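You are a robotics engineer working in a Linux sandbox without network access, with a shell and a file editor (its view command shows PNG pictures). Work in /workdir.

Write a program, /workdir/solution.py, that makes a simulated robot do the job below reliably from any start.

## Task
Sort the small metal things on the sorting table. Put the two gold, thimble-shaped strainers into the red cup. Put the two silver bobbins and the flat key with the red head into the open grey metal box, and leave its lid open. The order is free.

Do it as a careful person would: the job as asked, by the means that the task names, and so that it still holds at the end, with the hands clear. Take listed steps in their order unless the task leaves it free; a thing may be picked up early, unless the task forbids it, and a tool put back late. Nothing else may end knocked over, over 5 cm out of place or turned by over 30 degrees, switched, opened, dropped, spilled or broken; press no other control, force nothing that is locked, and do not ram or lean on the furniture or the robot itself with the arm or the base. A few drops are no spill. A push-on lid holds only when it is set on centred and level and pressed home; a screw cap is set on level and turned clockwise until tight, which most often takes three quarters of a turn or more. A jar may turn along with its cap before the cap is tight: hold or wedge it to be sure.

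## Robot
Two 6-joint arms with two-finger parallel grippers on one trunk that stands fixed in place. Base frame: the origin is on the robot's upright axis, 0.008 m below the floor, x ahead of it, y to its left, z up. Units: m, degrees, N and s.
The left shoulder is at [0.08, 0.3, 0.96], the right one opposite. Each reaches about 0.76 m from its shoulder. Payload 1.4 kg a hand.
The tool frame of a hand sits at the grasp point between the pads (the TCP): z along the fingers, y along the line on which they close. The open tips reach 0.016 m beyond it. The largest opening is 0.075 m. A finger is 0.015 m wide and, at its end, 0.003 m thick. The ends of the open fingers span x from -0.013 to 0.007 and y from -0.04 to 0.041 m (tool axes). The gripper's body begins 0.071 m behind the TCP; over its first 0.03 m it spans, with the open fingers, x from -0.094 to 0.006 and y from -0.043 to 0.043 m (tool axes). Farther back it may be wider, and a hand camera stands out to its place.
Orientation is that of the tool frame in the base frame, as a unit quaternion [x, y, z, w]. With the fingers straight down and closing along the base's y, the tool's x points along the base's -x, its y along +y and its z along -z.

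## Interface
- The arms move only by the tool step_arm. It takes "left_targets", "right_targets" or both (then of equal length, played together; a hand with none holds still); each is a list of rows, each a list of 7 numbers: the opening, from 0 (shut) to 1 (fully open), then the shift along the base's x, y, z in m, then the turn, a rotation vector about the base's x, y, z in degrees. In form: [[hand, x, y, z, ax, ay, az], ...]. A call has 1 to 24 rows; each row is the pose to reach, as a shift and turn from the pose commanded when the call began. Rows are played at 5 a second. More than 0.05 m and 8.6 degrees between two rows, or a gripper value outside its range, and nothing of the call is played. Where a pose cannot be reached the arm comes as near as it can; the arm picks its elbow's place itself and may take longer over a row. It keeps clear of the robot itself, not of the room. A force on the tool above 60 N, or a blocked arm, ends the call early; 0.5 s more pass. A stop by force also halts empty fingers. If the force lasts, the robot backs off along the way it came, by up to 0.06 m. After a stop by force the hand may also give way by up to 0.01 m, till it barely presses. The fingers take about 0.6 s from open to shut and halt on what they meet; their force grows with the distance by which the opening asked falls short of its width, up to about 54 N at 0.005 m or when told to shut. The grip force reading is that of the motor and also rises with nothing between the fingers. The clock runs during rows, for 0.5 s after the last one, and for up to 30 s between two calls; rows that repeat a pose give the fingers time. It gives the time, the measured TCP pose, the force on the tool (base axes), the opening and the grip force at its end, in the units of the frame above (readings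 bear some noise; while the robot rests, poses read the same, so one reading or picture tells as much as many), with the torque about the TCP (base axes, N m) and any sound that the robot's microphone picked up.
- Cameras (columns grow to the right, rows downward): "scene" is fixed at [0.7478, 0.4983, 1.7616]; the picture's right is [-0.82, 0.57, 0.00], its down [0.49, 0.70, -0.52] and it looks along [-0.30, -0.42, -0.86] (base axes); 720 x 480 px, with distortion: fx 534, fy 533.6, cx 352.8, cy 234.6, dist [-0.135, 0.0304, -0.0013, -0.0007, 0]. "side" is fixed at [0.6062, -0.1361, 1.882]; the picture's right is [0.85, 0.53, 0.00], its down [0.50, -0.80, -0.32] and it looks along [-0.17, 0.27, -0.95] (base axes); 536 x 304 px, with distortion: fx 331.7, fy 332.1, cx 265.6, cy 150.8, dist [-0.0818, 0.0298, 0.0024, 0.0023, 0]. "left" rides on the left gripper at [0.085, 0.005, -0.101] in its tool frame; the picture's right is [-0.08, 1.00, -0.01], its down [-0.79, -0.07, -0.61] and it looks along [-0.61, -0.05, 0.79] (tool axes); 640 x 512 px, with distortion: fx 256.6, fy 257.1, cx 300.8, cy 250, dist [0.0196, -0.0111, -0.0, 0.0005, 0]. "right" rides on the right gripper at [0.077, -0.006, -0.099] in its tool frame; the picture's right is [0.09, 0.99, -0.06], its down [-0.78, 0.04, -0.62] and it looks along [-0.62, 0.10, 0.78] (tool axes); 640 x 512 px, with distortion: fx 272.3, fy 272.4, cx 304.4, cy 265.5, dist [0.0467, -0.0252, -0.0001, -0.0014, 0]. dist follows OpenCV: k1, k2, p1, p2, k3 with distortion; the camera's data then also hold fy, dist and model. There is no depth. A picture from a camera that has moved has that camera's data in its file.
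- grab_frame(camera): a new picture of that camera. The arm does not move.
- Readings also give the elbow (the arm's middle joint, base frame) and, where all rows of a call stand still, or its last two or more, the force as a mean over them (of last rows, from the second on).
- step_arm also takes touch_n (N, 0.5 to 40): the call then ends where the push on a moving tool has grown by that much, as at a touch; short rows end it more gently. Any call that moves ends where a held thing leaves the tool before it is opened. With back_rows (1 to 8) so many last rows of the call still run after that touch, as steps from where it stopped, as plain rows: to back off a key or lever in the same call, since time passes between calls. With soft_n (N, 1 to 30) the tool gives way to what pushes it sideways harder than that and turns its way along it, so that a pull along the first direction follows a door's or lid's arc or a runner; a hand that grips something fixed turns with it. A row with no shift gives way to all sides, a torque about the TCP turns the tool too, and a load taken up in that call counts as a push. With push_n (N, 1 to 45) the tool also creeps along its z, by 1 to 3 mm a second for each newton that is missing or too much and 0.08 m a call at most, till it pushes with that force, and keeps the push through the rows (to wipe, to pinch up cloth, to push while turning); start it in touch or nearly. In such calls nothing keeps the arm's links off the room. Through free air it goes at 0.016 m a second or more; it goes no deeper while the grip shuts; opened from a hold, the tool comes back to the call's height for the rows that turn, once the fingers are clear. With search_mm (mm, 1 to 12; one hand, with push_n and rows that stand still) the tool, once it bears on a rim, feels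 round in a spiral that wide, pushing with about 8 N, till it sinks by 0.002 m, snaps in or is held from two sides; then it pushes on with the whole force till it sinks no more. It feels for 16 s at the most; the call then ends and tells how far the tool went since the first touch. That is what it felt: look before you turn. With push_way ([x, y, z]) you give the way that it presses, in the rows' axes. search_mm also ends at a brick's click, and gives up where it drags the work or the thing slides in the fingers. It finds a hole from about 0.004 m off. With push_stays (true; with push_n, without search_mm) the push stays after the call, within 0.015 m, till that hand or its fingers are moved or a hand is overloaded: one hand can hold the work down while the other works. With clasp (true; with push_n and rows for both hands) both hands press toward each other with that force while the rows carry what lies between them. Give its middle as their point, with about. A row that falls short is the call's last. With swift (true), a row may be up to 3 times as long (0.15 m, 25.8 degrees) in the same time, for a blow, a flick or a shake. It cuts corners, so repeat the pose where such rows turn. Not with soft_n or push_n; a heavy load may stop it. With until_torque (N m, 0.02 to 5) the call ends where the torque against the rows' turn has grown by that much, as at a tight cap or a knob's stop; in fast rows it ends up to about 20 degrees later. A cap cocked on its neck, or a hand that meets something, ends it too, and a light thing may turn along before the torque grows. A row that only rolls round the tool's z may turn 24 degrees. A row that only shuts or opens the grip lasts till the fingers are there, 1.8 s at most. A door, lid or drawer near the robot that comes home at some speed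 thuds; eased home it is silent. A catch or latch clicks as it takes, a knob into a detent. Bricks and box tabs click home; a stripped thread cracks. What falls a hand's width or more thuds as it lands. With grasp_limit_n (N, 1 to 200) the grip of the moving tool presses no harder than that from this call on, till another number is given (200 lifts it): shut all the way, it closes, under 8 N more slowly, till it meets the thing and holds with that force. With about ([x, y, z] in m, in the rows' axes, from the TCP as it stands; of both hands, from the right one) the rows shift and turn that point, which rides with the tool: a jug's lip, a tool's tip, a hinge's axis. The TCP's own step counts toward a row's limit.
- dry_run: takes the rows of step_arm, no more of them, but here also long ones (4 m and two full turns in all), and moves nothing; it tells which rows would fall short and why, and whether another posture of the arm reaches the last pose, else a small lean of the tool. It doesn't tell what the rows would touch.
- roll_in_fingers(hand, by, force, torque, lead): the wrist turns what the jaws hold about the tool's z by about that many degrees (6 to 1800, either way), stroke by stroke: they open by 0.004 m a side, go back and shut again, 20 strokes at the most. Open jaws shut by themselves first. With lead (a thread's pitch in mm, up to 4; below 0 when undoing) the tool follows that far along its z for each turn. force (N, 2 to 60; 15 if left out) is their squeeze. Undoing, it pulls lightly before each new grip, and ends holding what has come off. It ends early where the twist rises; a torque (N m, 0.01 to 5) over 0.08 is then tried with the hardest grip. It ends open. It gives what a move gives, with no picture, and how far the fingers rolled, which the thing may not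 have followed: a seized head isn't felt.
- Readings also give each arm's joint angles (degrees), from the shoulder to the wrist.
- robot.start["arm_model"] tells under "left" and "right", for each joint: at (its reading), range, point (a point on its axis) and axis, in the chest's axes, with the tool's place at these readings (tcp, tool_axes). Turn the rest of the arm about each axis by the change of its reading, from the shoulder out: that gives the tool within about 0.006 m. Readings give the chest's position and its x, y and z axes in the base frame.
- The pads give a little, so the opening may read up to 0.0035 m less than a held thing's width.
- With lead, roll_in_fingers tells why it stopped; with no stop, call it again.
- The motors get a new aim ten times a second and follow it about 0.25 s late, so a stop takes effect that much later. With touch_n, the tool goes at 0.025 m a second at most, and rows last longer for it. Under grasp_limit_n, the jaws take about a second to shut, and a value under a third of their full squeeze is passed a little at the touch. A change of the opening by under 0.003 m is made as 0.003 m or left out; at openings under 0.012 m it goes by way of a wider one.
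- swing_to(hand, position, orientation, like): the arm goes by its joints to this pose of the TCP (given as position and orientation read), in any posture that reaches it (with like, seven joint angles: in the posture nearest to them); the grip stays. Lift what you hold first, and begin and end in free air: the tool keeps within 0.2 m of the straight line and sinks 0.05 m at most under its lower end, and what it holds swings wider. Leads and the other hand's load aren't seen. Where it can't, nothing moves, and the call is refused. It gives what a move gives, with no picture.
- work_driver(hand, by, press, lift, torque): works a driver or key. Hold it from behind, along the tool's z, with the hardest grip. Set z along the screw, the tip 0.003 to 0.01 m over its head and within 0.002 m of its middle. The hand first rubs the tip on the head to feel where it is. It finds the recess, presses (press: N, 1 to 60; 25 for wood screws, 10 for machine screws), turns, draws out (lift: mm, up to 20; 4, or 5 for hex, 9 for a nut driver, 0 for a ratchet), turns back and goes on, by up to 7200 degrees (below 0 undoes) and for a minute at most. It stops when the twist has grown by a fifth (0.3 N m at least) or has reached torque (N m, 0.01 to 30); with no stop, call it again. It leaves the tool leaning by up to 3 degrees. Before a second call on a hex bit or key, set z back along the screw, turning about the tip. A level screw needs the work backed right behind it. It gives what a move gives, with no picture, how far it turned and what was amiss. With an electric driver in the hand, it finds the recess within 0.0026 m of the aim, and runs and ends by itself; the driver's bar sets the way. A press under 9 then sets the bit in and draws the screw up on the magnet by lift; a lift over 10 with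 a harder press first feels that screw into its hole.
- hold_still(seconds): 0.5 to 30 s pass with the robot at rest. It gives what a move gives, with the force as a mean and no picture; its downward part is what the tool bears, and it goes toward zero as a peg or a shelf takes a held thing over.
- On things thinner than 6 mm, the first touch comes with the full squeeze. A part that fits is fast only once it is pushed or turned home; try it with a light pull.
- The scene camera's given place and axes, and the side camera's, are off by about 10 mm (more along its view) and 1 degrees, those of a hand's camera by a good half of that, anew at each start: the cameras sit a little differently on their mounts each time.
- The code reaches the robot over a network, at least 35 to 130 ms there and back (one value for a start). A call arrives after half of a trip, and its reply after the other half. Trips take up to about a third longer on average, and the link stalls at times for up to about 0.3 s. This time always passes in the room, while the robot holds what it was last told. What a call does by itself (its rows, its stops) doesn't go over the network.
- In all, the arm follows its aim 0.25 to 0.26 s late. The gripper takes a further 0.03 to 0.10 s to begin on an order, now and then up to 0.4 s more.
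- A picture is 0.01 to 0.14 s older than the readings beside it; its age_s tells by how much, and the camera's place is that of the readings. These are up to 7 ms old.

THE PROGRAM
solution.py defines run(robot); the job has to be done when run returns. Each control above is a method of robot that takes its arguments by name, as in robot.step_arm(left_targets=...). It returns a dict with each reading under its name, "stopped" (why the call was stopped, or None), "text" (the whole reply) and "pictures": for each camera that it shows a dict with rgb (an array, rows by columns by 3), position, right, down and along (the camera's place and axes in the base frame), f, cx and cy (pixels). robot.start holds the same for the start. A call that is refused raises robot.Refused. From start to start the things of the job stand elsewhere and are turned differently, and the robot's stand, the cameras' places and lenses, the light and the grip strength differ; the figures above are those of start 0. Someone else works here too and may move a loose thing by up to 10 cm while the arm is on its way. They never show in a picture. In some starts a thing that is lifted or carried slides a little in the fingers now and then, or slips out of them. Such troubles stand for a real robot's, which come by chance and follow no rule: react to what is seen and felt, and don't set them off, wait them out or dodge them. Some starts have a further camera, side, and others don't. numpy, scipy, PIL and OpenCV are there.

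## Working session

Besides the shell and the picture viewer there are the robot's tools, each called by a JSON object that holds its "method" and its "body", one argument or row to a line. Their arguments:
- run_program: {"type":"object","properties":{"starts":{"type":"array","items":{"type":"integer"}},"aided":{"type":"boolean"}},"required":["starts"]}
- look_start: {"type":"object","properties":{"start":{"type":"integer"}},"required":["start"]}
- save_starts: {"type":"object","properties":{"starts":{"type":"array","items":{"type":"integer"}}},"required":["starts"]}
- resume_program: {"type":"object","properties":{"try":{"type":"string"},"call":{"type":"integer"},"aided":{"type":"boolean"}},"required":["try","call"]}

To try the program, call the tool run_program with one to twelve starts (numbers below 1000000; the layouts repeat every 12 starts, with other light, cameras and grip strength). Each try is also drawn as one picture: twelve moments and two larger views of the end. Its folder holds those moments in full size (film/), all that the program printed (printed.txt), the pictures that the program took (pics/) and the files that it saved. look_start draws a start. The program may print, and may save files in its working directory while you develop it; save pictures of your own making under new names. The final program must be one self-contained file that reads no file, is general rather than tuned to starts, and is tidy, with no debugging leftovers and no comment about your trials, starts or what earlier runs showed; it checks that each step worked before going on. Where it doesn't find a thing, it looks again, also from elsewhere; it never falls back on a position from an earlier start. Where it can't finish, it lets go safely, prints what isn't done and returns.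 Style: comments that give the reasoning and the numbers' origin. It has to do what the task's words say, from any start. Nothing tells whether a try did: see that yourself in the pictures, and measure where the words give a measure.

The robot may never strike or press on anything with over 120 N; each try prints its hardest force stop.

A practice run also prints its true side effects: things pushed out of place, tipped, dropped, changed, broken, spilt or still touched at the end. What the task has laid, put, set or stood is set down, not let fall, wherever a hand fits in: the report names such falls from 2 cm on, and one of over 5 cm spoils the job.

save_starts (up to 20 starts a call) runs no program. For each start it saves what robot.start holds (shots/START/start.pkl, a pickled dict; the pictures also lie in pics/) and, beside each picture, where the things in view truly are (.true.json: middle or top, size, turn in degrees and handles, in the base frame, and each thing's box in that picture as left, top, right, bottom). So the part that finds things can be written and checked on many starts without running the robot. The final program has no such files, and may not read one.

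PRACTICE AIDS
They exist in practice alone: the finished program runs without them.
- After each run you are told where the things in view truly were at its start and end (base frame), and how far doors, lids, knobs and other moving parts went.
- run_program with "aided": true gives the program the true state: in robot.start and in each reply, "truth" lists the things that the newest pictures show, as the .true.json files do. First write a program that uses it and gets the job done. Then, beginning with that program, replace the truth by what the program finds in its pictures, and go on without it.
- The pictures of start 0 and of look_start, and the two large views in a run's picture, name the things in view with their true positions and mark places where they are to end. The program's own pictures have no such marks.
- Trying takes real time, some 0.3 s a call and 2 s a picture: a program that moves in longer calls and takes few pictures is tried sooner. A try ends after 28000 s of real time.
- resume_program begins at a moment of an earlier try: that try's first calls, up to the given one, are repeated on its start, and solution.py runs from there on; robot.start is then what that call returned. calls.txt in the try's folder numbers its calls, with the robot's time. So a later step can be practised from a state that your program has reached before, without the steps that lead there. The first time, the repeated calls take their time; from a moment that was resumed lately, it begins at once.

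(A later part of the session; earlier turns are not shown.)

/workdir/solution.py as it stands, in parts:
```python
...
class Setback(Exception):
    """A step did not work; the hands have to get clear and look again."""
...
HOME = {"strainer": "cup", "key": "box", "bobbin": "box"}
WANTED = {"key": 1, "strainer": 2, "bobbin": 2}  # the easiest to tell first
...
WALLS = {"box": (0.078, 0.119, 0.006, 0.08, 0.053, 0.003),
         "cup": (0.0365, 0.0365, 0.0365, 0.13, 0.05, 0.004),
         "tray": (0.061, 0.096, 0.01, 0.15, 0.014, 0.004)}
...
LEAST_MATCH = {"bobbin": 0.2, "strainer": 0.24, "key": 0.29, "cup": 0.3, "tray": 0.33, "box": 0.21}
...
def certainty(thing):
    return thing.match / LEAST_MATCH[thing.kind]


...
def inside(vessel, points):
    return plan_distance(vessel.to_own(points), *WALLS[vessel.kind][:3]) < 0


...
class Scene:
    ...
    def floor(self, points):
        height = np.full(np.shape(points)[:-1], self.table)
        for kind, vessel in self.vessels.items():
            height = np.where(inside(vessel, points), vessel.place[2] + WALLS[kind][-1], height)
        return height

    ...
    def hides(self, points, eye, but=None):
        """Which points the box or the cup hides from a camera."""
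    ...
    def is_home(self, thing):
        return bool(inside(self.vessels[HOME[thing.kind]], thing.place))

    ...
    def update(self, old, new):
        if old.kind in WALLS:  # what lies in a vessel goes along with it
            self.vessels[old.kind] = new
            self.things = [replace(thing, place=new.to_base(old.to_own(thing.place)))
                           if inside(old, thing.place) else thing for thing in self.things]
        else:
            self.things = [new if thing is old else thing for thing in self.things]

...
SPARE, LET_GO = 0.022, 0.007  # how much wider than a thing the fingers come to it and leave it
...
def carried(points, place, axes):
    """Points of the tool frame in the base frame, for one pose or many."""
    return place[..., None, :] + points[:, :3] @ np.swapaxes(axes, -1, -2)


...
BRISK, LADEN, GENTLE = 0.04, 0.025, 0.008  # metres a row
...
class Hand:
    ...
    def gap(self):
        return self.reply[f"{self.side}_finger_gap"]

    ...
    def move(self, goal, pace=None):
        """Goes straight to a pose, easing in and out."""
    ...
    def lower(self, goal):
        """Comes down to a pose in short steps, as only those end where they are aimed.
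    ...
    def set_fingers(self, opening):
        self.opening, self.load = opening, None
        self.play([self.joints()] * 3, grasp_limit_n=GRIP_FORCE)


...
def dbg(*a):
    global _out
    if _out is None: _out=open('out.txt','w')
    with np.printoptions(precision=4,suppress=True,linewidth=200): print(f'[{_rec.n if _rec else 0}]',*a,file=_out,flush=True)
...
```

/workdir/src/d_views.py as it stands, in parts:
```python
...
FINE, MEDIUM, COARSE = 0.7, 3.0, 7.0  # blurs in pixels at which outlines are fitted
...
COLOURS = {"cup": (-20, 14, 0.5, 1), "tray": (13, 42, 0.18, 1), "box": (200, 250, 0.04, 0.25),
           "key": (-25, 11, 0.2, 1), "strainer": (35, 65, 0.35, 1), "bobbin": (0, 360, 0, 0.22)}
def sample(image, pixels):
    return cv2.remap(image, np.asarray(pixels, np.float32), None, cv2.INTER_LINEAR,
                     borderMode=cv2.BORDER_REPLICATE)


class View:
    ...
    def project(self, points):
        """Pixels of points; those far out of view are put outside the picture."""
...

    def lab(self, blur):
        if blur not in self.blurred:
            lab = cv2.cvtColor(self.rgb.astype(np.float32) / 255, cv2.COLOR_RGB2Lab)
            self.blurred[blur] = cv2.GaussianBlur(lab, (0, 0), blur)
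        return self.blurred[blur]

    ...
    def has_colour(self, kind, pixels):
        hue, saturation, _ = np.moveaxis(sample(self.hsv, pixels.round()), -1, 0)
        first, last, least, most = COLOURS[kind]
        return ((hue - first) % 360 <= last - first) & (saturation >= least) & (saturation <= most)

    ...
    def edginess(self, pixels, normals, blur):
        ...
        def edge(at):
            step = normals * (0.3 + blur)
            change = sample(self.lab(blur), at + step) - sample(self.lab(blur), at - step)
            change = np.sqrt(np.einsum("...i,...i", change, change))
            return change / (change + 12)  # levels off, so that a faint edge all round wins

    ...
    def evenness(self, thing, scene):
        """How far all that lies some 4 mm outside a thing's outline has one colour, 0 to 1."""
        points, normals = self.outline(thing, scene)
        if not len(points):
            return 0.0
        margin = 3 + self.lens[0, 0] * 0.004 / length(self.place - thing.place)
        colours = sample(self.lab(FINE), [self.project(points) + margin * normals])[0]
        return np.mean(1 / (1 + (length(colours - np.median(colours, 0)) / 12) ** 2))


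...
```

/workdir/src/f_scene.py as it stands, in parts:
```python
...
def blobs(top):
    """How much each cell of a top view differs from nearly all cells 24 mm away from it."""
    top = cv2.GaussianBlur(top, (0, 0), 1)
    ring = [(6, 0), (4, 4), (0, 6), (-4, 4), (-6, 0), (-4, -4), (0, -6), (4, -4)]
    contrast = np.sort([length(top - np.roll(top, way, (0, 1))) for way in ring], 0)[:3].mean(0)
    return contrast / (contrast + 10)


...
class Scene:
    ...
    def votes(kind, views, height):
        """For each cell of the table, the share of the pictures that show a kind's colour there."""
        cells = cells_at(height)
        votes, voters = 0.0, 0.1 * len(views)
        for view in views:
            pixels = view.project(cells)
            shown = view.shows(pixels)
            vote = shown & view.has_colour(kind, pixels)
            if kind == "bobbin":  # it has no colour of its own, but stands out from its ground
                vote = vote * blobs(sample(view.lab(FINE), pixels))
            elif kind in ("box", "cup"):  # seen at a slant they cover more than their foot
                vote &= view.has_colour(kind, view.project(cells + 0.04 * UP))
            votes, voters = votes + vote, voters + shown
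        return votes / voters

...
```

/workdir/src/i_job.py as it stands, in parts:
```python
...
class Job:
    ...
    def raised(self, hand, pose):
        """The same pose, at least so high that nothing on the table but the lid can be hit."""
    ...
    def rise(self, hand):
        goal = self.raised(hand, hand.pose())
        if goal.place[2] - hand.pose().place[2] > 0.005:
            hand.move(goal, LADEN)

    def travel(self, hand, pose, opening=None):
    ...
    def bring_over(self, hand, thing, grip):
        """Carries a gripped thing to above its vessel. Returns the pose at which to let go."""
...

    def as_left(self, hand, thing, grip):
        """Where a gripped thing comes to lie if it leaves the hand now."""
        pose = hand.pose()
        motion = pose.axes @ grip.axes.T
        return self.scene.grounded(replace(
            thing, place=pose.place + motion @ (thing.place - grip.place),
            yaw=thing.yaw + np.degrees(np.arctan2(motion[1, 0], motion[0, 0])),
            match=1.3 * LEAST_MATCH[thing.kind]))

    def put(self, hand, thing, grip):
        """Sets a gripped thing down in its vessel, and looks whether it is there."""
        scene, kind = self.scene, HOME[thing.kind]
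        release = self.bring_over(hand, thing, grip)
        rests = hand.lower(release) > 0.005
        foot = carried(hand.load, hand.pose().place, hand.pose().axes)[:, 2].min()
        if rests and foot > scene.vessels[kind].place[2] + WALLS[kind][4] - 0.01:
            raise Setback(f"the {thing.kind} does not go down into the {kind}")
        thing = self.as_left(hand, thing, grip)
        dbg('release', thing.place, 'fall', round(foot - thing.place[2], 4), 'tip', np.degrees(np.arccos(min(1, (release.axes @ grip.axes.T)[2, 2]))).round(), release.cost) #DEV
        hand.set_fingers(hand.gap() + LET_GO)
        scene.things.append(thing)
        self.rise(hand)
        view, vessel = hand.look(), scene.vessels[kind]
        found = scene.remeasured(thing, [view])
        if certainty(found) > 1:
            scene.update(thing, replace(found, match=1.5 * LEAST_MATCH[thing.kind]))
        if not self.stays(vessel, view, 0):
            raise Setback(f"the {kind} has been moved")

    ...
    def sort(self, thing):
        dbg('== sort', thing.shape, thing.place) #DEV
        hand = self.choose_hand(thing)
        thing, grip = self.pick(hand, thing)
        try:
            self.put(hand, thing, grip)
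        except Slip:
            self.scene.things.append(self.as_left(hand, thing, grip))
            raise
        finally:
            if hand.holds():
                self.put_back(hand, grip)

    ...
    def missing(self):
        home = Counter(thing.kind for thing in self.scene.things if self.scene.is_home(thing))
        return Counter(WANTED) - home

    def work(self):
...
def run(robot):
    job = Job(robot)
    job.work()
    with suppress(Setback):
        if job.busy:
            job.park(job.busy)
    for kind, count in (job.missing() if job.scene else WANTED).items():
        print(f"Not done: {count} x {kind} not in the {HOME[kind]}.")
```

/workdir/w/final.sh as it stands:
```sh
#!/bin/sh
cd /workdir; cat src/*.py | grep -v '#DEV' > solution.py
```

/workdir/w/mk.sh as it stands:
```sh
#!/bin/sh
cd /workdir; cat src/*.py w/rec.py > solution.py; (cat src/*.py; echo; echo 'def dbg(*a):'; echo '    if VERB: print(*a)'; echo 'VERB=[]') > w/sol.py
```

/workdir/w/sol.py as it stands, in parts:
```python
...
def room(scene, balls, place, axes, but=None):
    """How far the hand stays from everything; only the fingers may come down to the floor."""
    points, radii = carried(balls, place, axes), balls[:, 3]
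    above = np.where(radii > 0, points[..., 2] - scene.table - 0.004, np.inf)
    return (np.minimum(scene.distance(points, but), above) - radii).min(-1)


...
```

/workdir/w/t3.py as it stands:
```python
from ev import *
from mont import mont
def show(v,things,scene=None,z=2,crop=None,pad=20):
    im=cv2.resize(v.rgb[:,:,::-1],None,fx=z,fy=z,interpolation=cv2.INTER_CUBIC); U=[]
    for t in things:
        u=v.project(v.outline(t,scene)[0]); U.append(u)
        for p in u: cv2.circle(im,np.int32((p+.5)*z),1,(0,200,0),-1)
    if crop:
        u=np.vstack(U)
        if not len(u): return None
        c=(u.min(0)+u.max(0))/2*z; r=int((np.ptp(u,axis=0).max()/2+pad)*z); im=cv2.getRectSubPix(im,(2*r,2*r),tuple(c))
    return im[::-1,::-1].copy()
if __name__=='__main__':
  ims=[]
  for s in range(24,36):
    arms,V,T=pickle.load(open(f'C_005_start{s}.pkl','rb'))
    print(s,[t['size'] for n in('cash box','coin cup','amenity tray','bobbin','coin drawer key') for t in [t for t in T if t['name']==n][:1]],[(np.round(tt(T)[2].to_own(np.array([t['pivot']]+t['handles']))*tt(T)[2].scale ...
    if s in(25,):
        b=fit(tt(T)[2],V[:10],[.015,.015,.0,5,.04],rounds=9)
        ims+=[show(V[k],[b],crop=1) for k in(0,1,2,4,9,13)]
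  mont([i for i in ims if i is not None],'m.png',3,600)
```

```bash
cd /workdir && python - <<'E'
def rep(f,a,b):
    p='src/'+f; s=open(p).read(); assert s.count(a)==1,(f,a); open(p,'w').write(s.replace(a,b))
rep('i_job.py','''        goal = self.raised(hand, hand.pose())
        if goal.place[2] - hand.pose().place[2] > 0.005:
            hand.move(goal, LADEN)
''','''        """Goes straight up to travel height; a hand that has pressed on something falls short."""
        for slack in (0.005, 0.008, 0.008):
            goal = self.raised(hand, hand.pose())
            if goal.place[2] - hand.pose().place[2] > slack:
                hand.move(goal, LADEN)
''')
rep('i_job.py','''    def as_left(self, hand, thing, grip):
        """Where a gripped thing comes to lie if it leaves the hand now."""
''','''    def as_left(self, hand, thing, grip, trust=1.3):
        """Where a gripped thing comes to lie if it leaves the hand now; trust is its certainty."""
''')
rep('i_job.py','match=1.3 * LEAST_MATCH[thing.kind]))','match=trust * LEAST_MATCH[thing.kind]))')
s=open('src/i_job.py').read()
a=s.index('    def put(self'); b=s.index("        hand.set_fingers(hand.gap() + LET_GO)\n        scene.things.append(thing)")
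s=s[:a]+'''    def lower_into(self, hand, thing, grip):
        """Brings a gripped thing down into its vessel, to well below the rim."""
        scene, kind = self.scene, HOME[thing.kind]
        for _ in range(2):
            rests = hand.lower(self.bring_over(hand, thing, grip)) > 0.005
            pose, vessel = hand.pose(), scene.vessels[kind]
            foot = carried(hand.load, pose.place, pose.axes)[:, 2].min()
            dbg('release', self.as_left(hand, thing, grip).place, 'fall', round(foot - scene.floor(vessel.place), 4), 'tip', np.degrees(np.arccos(min(1, (pose.axes @ grip.axes.T)[2, 2]))).round(), rests) #DEV
            if not rests or foot < vessel.place[2] + WALLS[kind][4] - 0.01:
                return
            # Most likely it has met the other strainer, whose place the cup's wall hides.
            for other in scene.things:
                if kind == "cup" and inside(vessel, other.place):
                    scene.update(other, replace(other, place=self.as_left(hand, thing, grip).place))
        raise Setback(f"the {thing.kind} does not go down into the {kind}")

    def put(self, hand, thing, grip):
        """Sets a gripped thing down in its vessel, and looks whether it is there."""
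        scene, kind = self.scene, HOME[thing.kind]
        self.lower_into(hand, thing, grip)
        thing = self.as_left(hand, thing, grip)
'''+s[b:]
open('src/i_job.py','w').write(s)
rep('i_job.py','''        except Slip:
            self.scene.things.append(self.as_left(hand, thing, grip))
''','''        except Slip:  # it may bounce anywhere, so any sighting of it is to count for more
            self.scene.things.append(self.as_left(hand, thing, grip, trust=0.7))
''')
rep('i_job.py','''        home = Counter(thing.kind for thing in self.scene.things if self.scene.is_home(thing))
        return Counter(WANTED) - home
''','''        return Counter(WANTED) - Counter(thing.kind for thing in self.scene.things
                                         if self.scene.is_home(thing) and certainty(thing) > 1)
''')
rep('i_job.py','not in the {HOME[kind]}','not known to be in the {HOME[kind]}')
E
sh w/final.sh; awk 'length>100{print FILENAME": "FNR": "length}' solution.py; sh w/mk.sh;  python -c "import ast;ast.parse(open('solution.py').read())"; cat w/rep.py
```

```text
import sys,glob,re
from ev import *
from log import load
for d in sorted(glob.glob(f'/workdir/runs/{sys.argv[1]}*')):
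    run=d.split('/')[-1]; L=load(run,False); print('##',run); E=[]; last=None; pos={}
    for k,(n,kw,r) in enumerate(L):
        for h in SIDE:
            if h+'_position' in r: pos[h]=np.array(r[h+'_position'])
        if n!='step_arm' and r.get('truth'):
            T=tt(r['truth'])
            if last is None: last=T
            for t in T:
                same=[u for u in last if u.kind==t.kind]
                if not same or len(same)<len([u for u in T if u.kind==t.kind]): last=last+[t]; continue
                if min(length(u.place-t.place) for u in same)>.004:
                    gone=[u for u in same if min(length(u.place-w.place) for w in T if w.kind==t.kind)>.004] or same
                    u=min(gone,key=lambda u:length(u.place-t.place)); last=[t if w is u else w for w in last]
                    if t.kind in WALLS or (abs(t.place[2]-u.place[2])<.02 and length(t.place-u.place)<.15): E.append((k,f'MOVED {t.kind} {u.place[:2].round(2).tolist()} by {np.int32((t.place-u.place)*1000)} yaw {t.yaw-u.yaw:.0f}'))
    for l in open(d+'/out.txt'):
        m=re.match(r'\[(\d+)\] *(.*)',l)
        if not m: continue
        k,s=int(m[1]),m[2]; N=[float(x) for x in re.findall(r'-?\d+\.?\d*(?:e-?\d+)?',s)]
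        if s.startswith('gripped'): E.append((k,f'g {s.split("[")[0][8:]}{N[3]*1000:.0f} dz{N[6]*1000:.0f}'))
        elif s.startswith('release'): E.append((k,f'fall{N[3]*1000:.0f}'))
        elif s.startswith(('SETBACK','!!','cpu')): E.append((k,s[:150]))
        elif s.startswith('all'): E.append((k,f'ALL z{(N[0]-tt(L[0][2]["truth"])[0].place[2])*1000:.0f}' if k<60 and L[0][2].get('truth') else 'ALL'))
    print('; '.join(f'{k} {s}' for k,s in sorted(E,key=lambda e:e[0])))
```

{"method": "run_program", "body": {
  "starts": [100,101,102,103,104,105,106,107,108,109,110,111],
  "aided": false
}}

```text
start 100: the program did not end by itself; ended at 77 s after 53 calls; force stops 0; side effects: none; picture: runs/014_start100/film.png
truly, at the start (base frame, m): inlet strainer middle [0.541, -0.106, 0.877], turned -156.0 degrees; coin cup middle [0.683, -0.158, 0.878], turned -63.0 degrees; inlet strainer middle [0.453, -0.268, 0.873], turned -9.0 degrees; bobbin middle [0.53, 0.012, 0.863], turned -57.0 degrees; cash box middle [0.605, 0.207, 0.881], turned -93.0 degrees; bobbin middle [0.458, 0.27, 0.859], turned -84.0 degrees; coin drawer key middle [0.474, 0.218, 0.856], turned 14.0 degrees; amenity tray middle [0.536, -0.053, 0.86], turned -80.0 degrees; table napkin middle [0.546, 0.582, 0.871], its own corners [[0.572, 0.67, 0.854], [0.623, 0.531, 0.89], [0.535, 0.451, 0.855], [0.504, 0.611, 0.854]], 35% lying open; cash box lid middle [0.744, 0.198, 0.996], turned to 105.0 degrees (shut 0.0, open 105.0); ticket printer print key middle [0.789, 0.186, 0.901], slid to -0.0 (shut 0.0, open 0.003); laundry scale tare button middle [0.831, -0.231, 0.917], slid to -0.0 (shut 0.0, open 0.002); wool scarf middle [0.718, 0.606, 0.89], its own corners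 [[0.734, 0.412, 0.879], [0.838, 0.352, 0.877], [0.655, 0.763, 0.893], [0.595, 0.843, 0.854]], 20% lying open
truly, at the end (base frame, m): inlet strainer middle [0.541, -0.106, 0.877], turned -156.0 degrees; coin cup middle [0.683, -0.158, 0.878], turned -63.0 degrees; inlet strainer middle [0.453, -0.268, 0.873], turned -9.0 degrees; bobbin middle [0.53, 0.012, 0.863], turned -57.0 degrees; cash box middle [0.605, 0.207, 0.881], turned -93.0 degrees; bobbin middle [0.458, 0.27, 0.859], turned -84.0 degrees; coin drawer key middle [0.474, 0.218, 0.856], turned 14.0 degrees; amenity tray middle [0.536, -0.053, 0.86], turned -80.0 degrees; table napkin middle [0.546, 0.582, 0.871], its own corners [[0.572, 0.67, 0.854], [0.623, 0.531, 0.89], [0.535, 0.451, 0.855], [0.504, 0.611, 0.854]], 35% lying open; cash box lid middle [0.744, 0.198, 0.996], turned to 105.0 degrees (shut 0.0, open 105.0); laundry scale tare button middle [0.831, -0.231, 0.917], slid to -0.0 (shut 0.0, open 0.002)
truly, parts that move: cash box lid turns from 0 (shut) to 105 (open) degrees: 105 at the start, 105 to 105 on the way, 105 at the end; ticket printer print key slides from 0 (shut) to 3 (open) mm: -0 at the start, -0 to -0 on the way, -0 at the end; laundry scale tare button slides from 0 (shut) to 2 (open) mm: -0 at the start, -0 to -0 on the way, -0 at the end; ticket printer lid turns from 0 (shut) to 100 (open) degrees: -0 at the start, -0 to -0 on the way, -0 at the end

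start 101: the simulator could not run this start; take another

start 102: the simulator could not run this start; take another

start 103: the simulator could not run this start; take another

start 104: the program ran to its end; ended at 349 s after 163 calls; force stops 0; side effects: none; picture: runs/014_start104/film.png
truly, at the start (base frame, m): inlet strainer middle [0.493, -0.035, 0.885], turned -141.0 degrees; coin cup middle [0.683, 0.017, 0.886], turned -22.0 degrees; inlet strainer middle [0.425, -0.198, 0.881], turned -143.0 degrees; bobbin middle [0.456, 0.071, 0.871], turned 43.0 degrees; cash box middle [0.564, 0.278, 0.889], turned -91.0 degrees; bobbin middle [0.45, 0.403, 0.867], turned 101.0 degrees; coin drawer key middle [0.423, 0.231, 0.864], turned -120.0 degrees; amenity tray middle [0.48, 0.023, 0.868], turned -89.0 degrees; cash box lid middle [0.704, 0.277, 1.005], turned to 105.0 degrees (shut 0.0, open 105.0); table napkin middle [0.489, 0.66, 0.879], its own corners [[0.511, 0.749, 0.861], [0.568, 0.613, 0.898], [0.484, 0.529, 0.863], [0.446, 0.687, 0.861]], 35% lying open; ticket printer middle [0.799, 0.276, 0.916], turned -91.0 degrees; laundry scale tare button middle [0.785, -0.092, 0.925], slid to -0.0 (shut 0.0, open 0.002)
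truly, at the end (base frame, m): inlet strainer middle [0.702, 0.016, 0.885], turned 179.0 degrees; coin cup middle [0.684, 0.017, 0.886], turned -22.0 degrees; inlet strainer middle [0.67, 0.014, 0.885], turned -129.0 degrees; bobbin middle [0.517, 0.203, 0.872], turned 72.0 degrees; cash box middle [0.564, 0.278, 0.889], turned -91.0 degrees; bobbin middle [0.543, 0.316, 0.872], turned 103.0 degrees; coin drawer key middle [0.55, 0.243, 0.868], turned 177.0 degrees; table napkin middle [0.489, 0.66, 0.879], its own corners [[0.511, 0.749, 0.861], [0.568, 0.613, 0.898], [0.484, 0.529, 0.863], [0.446, 0.687, 0.861]], 35% lying open; cash box lid middle [0.704, 0.277, 1.005], turned to 105.0 degrees (shut 0.0, open 105.0)
truly, parts that move: cash box lid turns from 0 (shut) to 105 (open) degrees: 105 at the start, 105 to 105 on the way, 105 at the end; laundry scale tare button slides from 0 (shut) to 2 (open) mm: -0 at the start, -0 to -0 on the way, -0 at the end; ticket printer lid turns from 0 (shut) to 100 (open) degrees: -0 at the start, -0 to -0 on the way, -0 at the end; ticket printer print key slides from 0 (shut) to 3 (open) mm: -0 at the start, -0 to -0 on the way, -0 at the end

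start 105: the simulator could not run this start; take another

start 106: the program did not end by itself; ended at 78 s after 53 calls; force stops 0; side effects: none; picture: runs/014_start106/film.png
truly, at the start (base frame, m): inlet strainer middle [0.545, -0.082, 0.893], turned 47.0 degrees; coin cup middle [0.705, -0.039, 0.894], turned 161.0 degrees; inlet strainer middle [0.602, -0.285, 0.889], turned -122.0 degrees; bobbin middle [0.54, 0.03, 0.879], turned -128.0 degrees; cash box middle [0.637, 0.203, 0.893], turned -96.0 degrees; bobbin middle [0.497, 0.24, 0.875], turned -158.0 degrees; coin drawer key middle [0.483, 0.13, 0.872], turned -109.0 degrees; table napkin middle [0.588, 0.587, 0.887], its own corners [[0.619, 0.674, 0.869], [0.663, 0.533, 0.906], [0.571, 0.457, 0.871], [0.548, 0.618, 0.869]], 35% lying open; amenity tray middle [0.537, -0.041, 0.876], turned -89.0 degrees; cash box lid middle [0.758, 0.19, 0.994], turned to 105.0 degrees (shut 0.0, open 105.0); ticket printer print key middle [0.812, 0.179, 0.917], slid to -0.0 (shut 0.0, open 0.003)
truly, at the end (base frame, m): inlet strainer middle [0.545, -0.082, 0.893], turned 47.0 degrees; coin cup middle [0.705, -0.039, 0.894], turned 161.0 degrees; inlet strainer middle [0.602, -0.285, 0.889], turned -122.0 degrees; bobbin middle [0.54, 0.03, 0.879], turned -128.0 degrees; cash box middle [0.637, 0.203, 0.893], turned -96.0 degrees; bobbin middle [0.497, 0.24, 0.875], turned -158.0 degrees; coin drawer key middle [0.483, 0.13, 0.872], turned -109.0 degrees; amenity tray middle [0.537, -0.041, 0.876], turned -89.0 degrees; table napkin middle [0.588, 0.587, 0.887], its own corners [[0.619, 0.674, 0.869], [0.663, 0.533, 0.906], [0.571, 0.457, 0.871], [0.548, 0.618, 0.869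]], 35% lying open; laundry scale tare button middle [0.829, -0.182, 0.933], slid to -0.0 (shut 0.0, open 0.002); cash box lid middle [0.758, 0.19, 0.994], turned to 105.0 degrees (shut 0.0, open 105.0)
truly, parts that move: cash box lid turns from 0 (shut) to 105 (open) degrees: 105 at the start, 105 to 105 on the way, 105 at the end; ticket printer print key slides from 0 (shut) to 3 (open) mm: -0 at the start, -0 to -0 on the way, -0 at the end; laundry scale tare button slides from 0 (shut) to 2 (open) mm: -0 at the start, -0 to -0 on the way, -0 at the end; ticket printer lid turns from 0 (shut) to 100 (open) degrees: -0 at the start, -0 to -0 on the way, -0 at the end

start 107: the simulator could not run this start; take another

start 108: the simulator could not run this start; take another

start 109: the program ran to its end; ended at 338 s after 165 calls; force stops 0; side effects: none; picture: runs/014_start109/film.png
truly, at the start (base frame, m): inlet strainer middle [0.441, -0.082, 0.88], turned -14.0 degrees; coin cup middle [0.628, -0.021, 0.881], turned 83.0 degrees; inlet strainer middle [0.576, -0.198, 0.876], turned 70.0 degrees; bobbin middle [0.479, 0.022, 0.866], turned 168.0 degrees; cash box middle [0.576, 0.232, 0.88], turned -95.0 degrees; bobbin middle [0.44, 0.375, 0.862], turned -34.0 degrees; coin drawer key middle [0.424, 0.153, 0.859], turned 26.0 degrees; amenity tray middle [0.481, -0.046, 0.863], turned -108.0 degrees; cash box lid middle [0.697, 0.221, 0.981], turned to 105.0 degrees (shut 0.0, open 105.0); table napkin middle [0.521, 0.615, 0.874], its own corners [[0.549, 0.702, 0.856], [0.596, 0.562, 0.893], [0.505, 0.485, 0.858], [0.479, 0.646, 0.856]], 35% lying open; ticket printer print key middle [0.751,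 0.211, 0.904], slid to -0.0 (shut 0.0, open 0.003); laundry scale tare button middle [0.761, -0.131, 0.92], slid to -0.0 (shut 0.0, open 0.002); ticket printer middle [0.798, 0.207, 0.911], turned -95.0 degrees; wool scarf middle [0.693, 0.633, 0.893], its own corners [[0.703, 0.439, 0.882], [0.805, 0.376, 0.879], [0.635, 0.793, 0.895], [0.577, 0.874, 0.857]], 20% lying open
truly, at the end (base frame, m): inlet strainer middle [0.621, -0.037, 0.88], turned 12.0 degrees; coin cup middle [0.628, -0.022, 0.881], turned 83.0 degrees; inlet strainer middle [0.634, -0.003, 0.88], turned 115.0 degrees; bobbin middle [0.596, 0.295, 0.866], turned -126.0 degrees; cash box middle [0.576, 0.232, 0.88], turned -95.0 degrees; bobbin middle [0.541, 0.269, 0.866], turned -53.0 degrees; coin drawer key middle [0.584, 0.2, 0.862], turned -7.0 degrees; table napkin middle [0.521, 0.615, 0.874], its own corners [[0.549, 0.702, 0.856], [0.596, 0.562, 0.893], [0.505, 0.485, 0.858], [0.479, 0.646, 0.856]], 35% lying open; amenity tray middle [0.481, -0.046, 0.863], turned -108.0 degrees
truly, parts that move: cash box lid turns from 0 (shut) to 105 (open) degrees: 105 at the start, 105 to 105 on the way, 105 at the end; ticket printer print key slides from 0 (shut) to 3 (open) mm: -0 at the start, -0 to -0 on the way, -0 at the end; laundry scale tare button slides from 0 (shut) to 2 (open) mm: -0 at the start, -0 to -0 on the way, -0 at the end; ticket printer lid turns from 0 (shut) to 100 (open) degrees: -0 at the start, -0 to -0 on the way, -0 at the end

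start 110: the simulator could not run this start; take another

start 111: the simulator could not run this start; take another
```

```bash
cd /workdir; df -h . /tmp; free -m; du -sh runs shots pics w /tmp 2>/dev/null; for s in 100 106 104 101; do echo == $s; ls -la runs/014_start$s; cat runs/014_start$s/printed.txt | tail -20; head -c 1500 runs/014_start$s/out.txt | tail -3; tail -3 runs/014_start$s/out.txt; tail -2 runs/014_start$s/calls.txt; done; cat /sys/fs/cgroup/memory.max /sys/fs/cgroup/memory.events /sys/fs/cgroup/memory.peak 2>/dev/null; ps aux --sort=-rss | head -8
```

```text
Filesystem      Size  Used Avail Use% Mounted on
/dev/vda        252G  8.1G   74G  10% /
/dev/vda        252G  8.1G   74G  10% /
               total        used        free      shared  buff/cache   available
Mem:            3984         351        3616          13         238        3633
Swap:              0           0           0
3.8G	runs
99M	shots
4.0K	pics
2.9G	w
484K	/tmp
== 100
total 15508
drwxr-xr-x  4 agent agent     4096 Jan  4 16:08 .
drwxr-xr-x 64 agent agent     4096 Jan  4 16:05 ..
-rw-r--r--  1 agent agent     1042 Jan  1  1970 calls.txt
drwxr-xr-x  2 agent agent     4096 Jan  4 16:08 film
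-rw-r--r--  1 agent agent  1675092 Jan  1  1970 film.png
-rw-r--r--  1 agent agent 14106541 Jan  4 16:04 log.pkl
-rw-r--r--  1 agent agent     2994 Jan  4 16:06 out.txt
drwxr-xr-x  2 agent agent     4096 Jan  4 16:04 pics
-rw-r--r--  1 agent agent        0 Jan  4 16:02 printed.txt
-rw-r--r--  1 agent agent    66982 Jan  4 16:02 solution.py
[27]   move l [0.45 0.1  1.06] err [-0.9  0.8  4.2] tilt 30 [-3.9, 4.4, -4.3] 0.075
[29]   move l [0.28 0.4  1.03] err [-0.7 -0.1  0.4] tilt 15 [3.2, 0.6, 2.6] 0.075
[30]   move r [ 0.36 -0.36  1.06] err [ 1.8 -3.2 -0.5] tilt 25 [-2.3, [53] search tray 24 tra [ 0.534 -0.055] 0.42;
[53] search key 24 key [0.461 0.215] 0.47;
[53] search strainer 24 str [ 0.452 -0.27 ] 0.44; str [ 0.54  -0.107] 0.37; fal [ 0.457 -0.273] 0.22; fal [ 0.538 -0.106] 0.21;
52 76.9 s step_arm
53 77.0 s grab_frame
== 106
total 16188
drwxr-xr-x  4 agent agent     4096 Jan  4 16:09 .
drwxr-xr-x 64 agent agent     4096 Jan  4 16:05 ..
-rw-r--r--  1 agent agent     1040 Jan  1  1970 calls.txt
drwxr-xr-x  2 agent agent     4096 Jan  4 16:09 film
-rw-r--r--  1 agent agent  1640405 Jan  1  1970 film.png
-rw-r--r--  1 agent agent 14838609 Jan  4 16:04 log.pkl
-rw-r--r--  1 agent agent     3034 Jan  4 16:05 out.txt
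drwxr-xr-x  2 agent agent     4096 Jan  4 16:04 pics
-rw-r--r--  1 agent agent        0 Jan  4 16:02 printed.txt
-rw-r--r--  1 agent agent    66982 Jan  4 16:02 solution.py
[27]   move l [0.45 0.1  1.06] err [ 3.8 -1.3  3. ] tilt 30 [-4.2, 4.6, -5.8] 0.0751
[29]   move l [0.28 0.4  1.03] err [-0.6  2.5 -1.4] tilt 15 [1.5, -0.8, 0.9] 0.0751
[30]   move r [ 0.36 -0.36  1.06] err [-2.2 -1.2 -0.4[53] search tray 24 tra [ 0.535 -0.04 ] 0.51;
[53] search key 24 key [0.486 0.143] 0.51;
[53] search strainer 24 str [ 0.601 -0.286] 0.54; str [ 0.545 -0.082] 0.42; fal [ 0.596 -0.283] 0.28; fal [ 0.541 -0.081] 0.21;
52 77.4 s step_arm
53 77.5 s grab_frame
== 104
total 29968
drwxr-xr-x  4 agent agent     4096 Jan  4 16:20 .
drwxr-xr-x 64 agent agent     4096 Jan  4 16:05 ..
-rw-r--r--  1 agent agent     3351 Jan  1  1970 calls.txt
drwxr-xr-x  2 agent agent     4096 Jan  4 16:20 film
-rw-r--r--  1 agent agent  1481278 Jan  1  1970 film.png
-rw-r--r--  1 agent agent 29092924 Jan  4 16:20 log.pkl
-rw-r--r--  1 agent agent    14658 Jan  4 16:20 out.txt
drwxr-xr-x  2 agent agent     4096 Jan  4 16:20 pics
-rw-r--r--  1 agent agent        0 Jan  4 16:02 printed.txt
-rw-r--r--  1 agent agent    66982 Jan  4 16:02 solution.py
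[27]   move l [0.45 0.1  1.06] err [2.2 0.2 4.3] tilt 29 [-5.4, 4.1, -5.5] 0.0749
[29]   move l [0.28 0.4  1.03] err [ 0.2 -1.6  1.2] tilt 15 [2.4, 1.4, 3.2] 0.0749
[30]   move r [ 0.36 -0.36  1.06] err [-0.2 -1.2 -1.5]      bobbin [0.5181 0.2057 0.8621] 28 1.00 0.26
[163]   move r [ 0.28 -0.4   1.03] err [-1.1  0.5 -1.1] tilt 15 [-1.0, -0.7, -0.7] 0.0746
[163] cpu 97
162 338.8 s grab_frame
163 348.7 s step_arm
== 101
total 12492
drwxr-xr-x  4 agent agent     4096 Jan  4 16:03 .
drwxr-xr-x 64 agent agent     4096 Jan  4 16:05 ..
drwxr-xr-x  2 agent agent     4096 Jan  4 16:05 .link
-rw-r--r--  1 agent agent 12701302 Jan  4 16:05 log.pkl
-rw-r--r--  1 agent agent     2811 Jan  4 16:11 out.txt
drwxr-xr-x  2 agent agent     4096 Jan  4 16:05 pics
-rw-r--r--  1 agent agent        0 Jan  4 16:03 printed.txt
-rw-r--r--  1 agent agent    66982 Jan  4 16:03 solution.py
[27]   move l [0.45 0.1  1.06] err [1.6 0.1 4.6] tilt 30 [-1.2, 2.2, -1.6] 0.0749
[29]   move l [0.28 0.4  1.03] err [-0.5  0.7 -1.5] tilt 15 [2.7, 0.4, 2.9] 0.0749
[30]   move r [ 0.36 -0.36  1.06] err [-1.3  0.8 -2.1] ti[53] search tray 24 tra [ 0.514 -0.062] 0.52;
[53] search box 24 box [0.566 0.2  ] 0.33;
[53] search cup 24 cup [ 0.64  -0.098] 0.57;
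USER       PID %CPU %MEM    VSZ   RSS TTY      STAT START   TIME COMMAND
root         1  0.4  0.3  66636 14520 ?        S<Ll 12:12   1:03 /process_api --firecracker-init --addr 0.0.0.0:2024 --max-ws-buffer-size 32768 --block-local-connections --log-vsock-port 5002 --control-vsock-port 5001 --listen-vsock-port 2024 --tcp-readiness-only --auth-required
agent    17159  0.0  0.1   7112  4208 ?        R    16:21   0:00 ps aux --sort=-rss
agent      448  0.0  0.0   6092  3348 ?        Ss   12:12   0:00 bash /dev/fd/3
agent    17123  0.0  0.0   6092  3340 ?        S    16:21   0:00 bash /dev/fd/3
agent    17160  0.0  0.0   7696  3216 ?        S    16:21   0:00 head -8
agent    17124  0.0  0.0   5832  2980 ?        S    16:21   0:00 bash /dev/fd/3tail: cannot open 'runs/014_start101/calls.txt' for reading: No such file or directory
```

```bash
cd /workdir && export OMP_NUM_THREADS=1 OPENBLAS_NUM_THREADS=1; python - <<'E'
def rep(f,a,b):
    p='src/'+f; s=open(p).read(); assert s.count(a)==1,(f,a); open(p,'w').write(s.replace(a,b))
s=open('src/d_views.py').read()
a=s.index('    def lab(self, blur):'); b=s.index('        first, last, least, most = COLOURS[kind]')
s=s[:a]+'''    def lab(self, pixels, blur):
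        """Lab colours in the blurred picture, which is kept shrunk and in 16 bits to save room."""
        shrink = max(1, round(blur / 2))
        if blur not in self.blurred:
            lab = cv2.cvtColor(self.rgb.astype(np.float32) / 255, cv2.COLOR_RGB2Lab) * 200
            self.blurred[blur] = np.int16(cv2.GaussianBlur(lab, (0, 0), blur)[::shrink, ::shrink])
        return sample(self.blurred[blur], np.float32(pixels) / shrink) / np.float32(200)

    def has_colour(self, kind, pixels):
        colours = np.float32(sample(self.rgb, pixels.round()) / self.arm.white)
        hue, saturation, _ = np.moveaxis(cv2.cvtColor(colours, cv2.COLOR_RGB2HSV), -1, 0)
'''+s[b:]
open('src/d_views.py','w').write(s)
rep('d_views.py','change = sample(self.lab(blur), at + step) - sample(self.lab(blur), at - step)','change = self.lab(at + step, blur) - self.lab(at - step, blur)')
rep('d_views.py','sample(self.lab(FINE), [self.project(points) + margin * normals])[0]','self.lab([self.project(points) + margin * normals], FINE)[0]')
rep('f_scene.py','blobs(sample(view.lab(FINE), pixels))','blobs(view.lab(pixels, FINE))')
E
sh w/mk.sh; cd w; python mem.py 014_start104; unset OMP_NUM_THREADS OPENBLAS_NUM_THREADS; python mem.py 014_start109; rm -f D_*.pkl; du -sh .
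```

```text
import now 79 peak 78 cpu 0
views now 109 peak 109 cpu 1
3254
calib now 151 peak 221 cpu 8
scene now 197 peak 221 cpu 12
all now 231 peak 231 cpu 45
box [0.5626 0.2782 0.8599] -0.6 1.076 0.303
cup [0.6841 0.0176 0.8559] 0.0 1.012 0.553
tray [0.479  0.023  0.8588] 0.4 1.003 0.494
key [0.4284 0.2436 0.8596] 240.0 1.0 0.452
strainer [ 0.4241 -0.1986  0.8588] 0.0 1.0 0.515
strainer [ 0.4927 -0.0346  0.863 ] 0.0 1.0 0.362
bobbin [0.4489 0.4031 0.8588] 0.0 1.0 0.404
bobbin [0.4554 0.0711 0.8632] 0.0 1.0 0.387
import now 79 peak 79 cpu 0
views now 109 peak 109 cpu 1
2954
calib now 187 peak 230 cpu 9
scene now 202 peak 230 cpu 14
all now 230 peak 230 cpu 51
box [0.5748 0.2321 0.8533] -5.1 0.927 0.342
cup [ 0.6284 -0.0203  0.851 ] 0.0 1.005 0.553
tray [ 0.4784 -0.0463  0.8547] 161.9 0.995 0.529
key [0.4103 0.1464 0.8547] 25.7 1.0 0.469
strainer [ 0.5759 -0.1973  0.8517] 0.0 1.0 0.56
strainer [ 0.4404 -0.082   0.8585] 0.0 1.0 0.378
bobbin [0.4384 0.3745 0.8539] 0.0 1.0 0.376
bobbin [0.4776 0.0225 0.8572] 0.0 1.0 0.361
2.9G	.
```

```bash
cd /workdir/w && export OMP_NUM_THREADS=1 OPENBLAS_NUM_THREADS=1; cat det2.py; ls -laS | head -20; ls C_*
```

```text
from t3 import *
import sol
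for run in sys.argv[1:]:
    arms,V,T=pickle.load(open(f'C_{run}.pkl','rb')); S=[v for v in V if v.survey]; t0=time.time(); T=tt(T)
    try: sc=Scene(S); sc.find_all(S)
    except Setback as e: print(run,e); continue
    print(run[-2:],f'z{(sc.table-T[0].place[2])*1000:.1f}',*[f'{t.shape[:3]} {min(length((t.place-u.place)[:2]) for u in T if u.kind==t.kind)*1000:.0f}mm {certainty(t):.2f}|' for t in [*sc.vessels.values(),*sc.things]],round(time.time()-t0),flush=True)
    pickle.dump(sc,open(f'S_{run}.pkl','wb'))
total 2955752
-rw-r--r-- 1 agent agent 147939773 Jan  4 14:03 C_008_start32.pkl
-rw-r--r-- 1 agent agent 145982960 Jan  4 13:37 C_006_start25.pkl
-rw-r--r-- 1 agent agent 139072202 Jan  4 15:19 C_010_start49.pkl
-rw-r--r-- 1 agent agent 134111751 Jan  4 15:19 C_010_start52.pkl
-rw-r--r-- 1 agent agent 132148616 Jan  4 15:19 C_010_start58.pkl
-rw-r--r-- 1 agent agent 118346972 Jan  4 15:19 C_010_start48.pkl
-rw-r--r-- 1 agent agent 118328974 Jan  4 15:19 C_010_start51.pkl
-rw-r--r-- 1 agent agent 111431226 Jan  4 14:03 C_008_start35.pkl
-rw-r--r-- 1 agent agent 107482799 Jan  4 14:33 C_009_start43.pkl
-rw-r--r-- 1 agent agent 102551462 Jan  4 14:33 C_009_start40.pkl
-rw-r--r-- 1 agent agent 102549810 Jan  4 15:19 C_010_start55.pkl
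-rw-r--r-- 1 agent agent  93678271 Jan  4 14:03 C_008_start26.pkl
-rw-r--r-- 1 agent agent  91707577 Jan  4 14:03 C_008_start24.pkl
-rw-r--r-- 1 agent agent  83822145 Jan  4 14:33 C_009_start38.pkl
-rw-r--r-- 1 agent agent  82823909 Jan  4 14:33 C_009_start45.pkl
-rw-r--r-- 1 agent agent  77887216 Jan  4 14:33 C_009_start46.pkl
-rw-r--r-- 1 agent agent  76905488 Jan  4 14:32 C_009_start36.pkl
-rw-r--r-- 1 agent agent  75911360 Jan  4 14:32 C_009_start42.pkl
-rw-r--r-- 1 agent agent  68023476 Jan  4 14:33 C_009_start39.pkl
C_005_start24.pkl
C_005_start25.pkl
C_005_start26.pkl
C_005_start27.pkl
C_005_start28.pkl
C_005_start29.pkl
C_005_start30.pkl
C_005_start31.pkl
C_005_start32.pkl
C_005_start33.pkl
C_005_start34.pkl
C_005_start35.pkl
C_006_start25.pkl
C_008_start24.pkl
C_008_start26.pkl
C_008_start30.pkl
C_008_start32.pkl
C_008_start35.pkl
C_009_start36.pkl
C_009_start37.pkl
C_009_start38.pkl
C_009_start39.pkl
C_009_start40.pkl
C_009_start41.pkl
C_009_start42.pkl
C_009_start43.pkl
C_009_start44.pkl
C_009_start45.pkl
C_009_start46.pkl
C_009_start47.pkl
C_010_start48.pkl
C_010_start49.pkl
C_010_start51.pkl
C_010_start52.pkl
C_010_start55.pkl
C_010_start58.pkl
```

```bash
cd /workdir/w && export OMP_NUM_THREADS=1 OPENBLAS_NUM_THREADS=1; sed -i 's/; t0=time.time(); T=tt(T)/; t0=time.time(); T=tt(T); [v.blurred.clear() for v in S]/' det2.py; python det2.py 009_start{36,37,38,39,40,41} 010_start{48,49,51} > a.txt & cd /workdir/w; python det2.py 009_start{42,43,44,45,46,47} 010_start{52,55,58} > b.txt; wait; cat a.txt b.txt
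```

```text
36 z-2.7 box 1mm 1.67| cup 1mm 1.90| tra 1mm 1.70| key 2mm 1.76| str 1mm 2.27| str 1mm 1.72| bob 1mm 2.06| bob 2mm 1.85| 37
37 z-2.5 box 1mm 1.65| cup 1mm 1.76| tra 2mm 1.54| key 0mm 1.67| str 0mm 2.42| str 0mm 1.70| bob 2mm 2.22| bob 1mm 1.54| 36
38 z-2.8 box 1mm 1.70| cup 1mm 1.84| tra 2mm 1.57| key 1mm 1.86| str 1mm 1.99| str 1mm 1.72| bob 1mm 2.00| bob 1mm 1.62| 36
39 z-4.8 box 2mm 1.44| cup 2mm 1.83| tra 2mm 1.52| key 0mm 1.73| str 3mm 2.31| str 2mm 1.62| bob 1mm 2.07| bob 1mm 1.72| 34
40 z-4.7 box 1mm 1.68| cup 1mm 1.91| tra 3mm 1.46| key 0mm 1.92| str 2mm 2.31| str 1mm 1.74| bob 1mm 1.94| bob 1mm 1.55| 36
41 z-3.8 box 1mm 1.52| cup 1mm 1.84| tra 2mm 1.52| key 1mm 1.70| str 2mm 2.36| str 0mm 1.74| bob 1mm 2.01| bob 0mm 1.76| 39
48 z-1.5 box 1mm 1.67| cup 0mm 1.82| tra 2mm 1.66| key 2mm 1.74| str 1mm 2.15| str 1mm 1.63| bob 1mm 1.92| bob 2mm 1.80| 37
49 z-2.3 box 2mm 1.76| cup 1mm 1.95| tra 1mm 1.65| key 1mm 1.77| str 1mm 2.48| str 1mm 1.86| bob 1mm 2.07| bob 1mm 1.98| 35
51 z-4.0 box 2mm 1.57| cup 2mm 1.99| tra 3mm 1.58| key 1mm 1.81| str 3mm 2.38| str 2mm 1.78| bob 2mm 2.30| bob 1mm 1.69| 34
42 z-2.1 box 0mm 1.55| cup 1mm 1.92| tra 2mm 1.68| key 1mm 1.83| str 2mm 2.42| str 1mm 1.83| bob 2mm 2.25| bob 1mm 1.87| 39
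43 z-5.8 box 3mm 1.56| cup 3mm 1.67| tra 1mm 1.53| key 2mm 1.60| str 2mm 2.17| str 2mm 1.41| bob 2mm 1.80| bob 2mm 1.71| 35
44 z-3.0 box 2mm 1.68| cup 1mm 1.92| tra 2mm 1.76| key 2mm 1.75| str 1mm 2.33| str 1mm 1.83| bob 1mm 2.20| bob 2mm 2.08| 34
45 z-4.2 box 1mm 1.54| cup 1mm 1.87| tra 1mm 1.59| key 2mm 1.73| str 2mm 2.34| str 1mm 1.83| bob 2mm 2.19| bob 1mm 1.83| 33
46 z-2.2 box 1mm 1.53| cup 1mm 1.82| tra 2mm 1.48| key 2mm 1.82| str 0mm 2.36| str 0mm 1.63| bob 1mm 2.10| bob 1mm 1.47| 35
47 z-3.0 box 2mm 1.58| cup 2mm 2.02| tra 1mm 1.66| key 2mm 1.89| str 2mm 2.29| str 1mm 1.95| bob 3mm 2.15| bob 1mm 2.10| 38
52 z-4.4 box 1mm 1.59| cup 2mm 1.85| tra 4mm 1.39| key 2mm 1.77| str 3mm 2.28| str 1mm 1.63| bob 3mm 1.98| bob 1mm 1.58| 35
55 z-2.2 box 2mm 1.65| cup 2mm 1.70| tra 2mm 1.41| key 2mm 1.62| str 1mm 2.14| str 1mm 1.36| bob 2mm 1.76| bob 1mm 1.72| 36
58 z-4.5 box 1mm 1.60| cup 1mm 1.94| tra 1mm 1.59| key 1mm 1.63| str 2mm 2.34| str 1mm 1.70| bob 1mm 2.13| bob 1mm 1.74| 36
```

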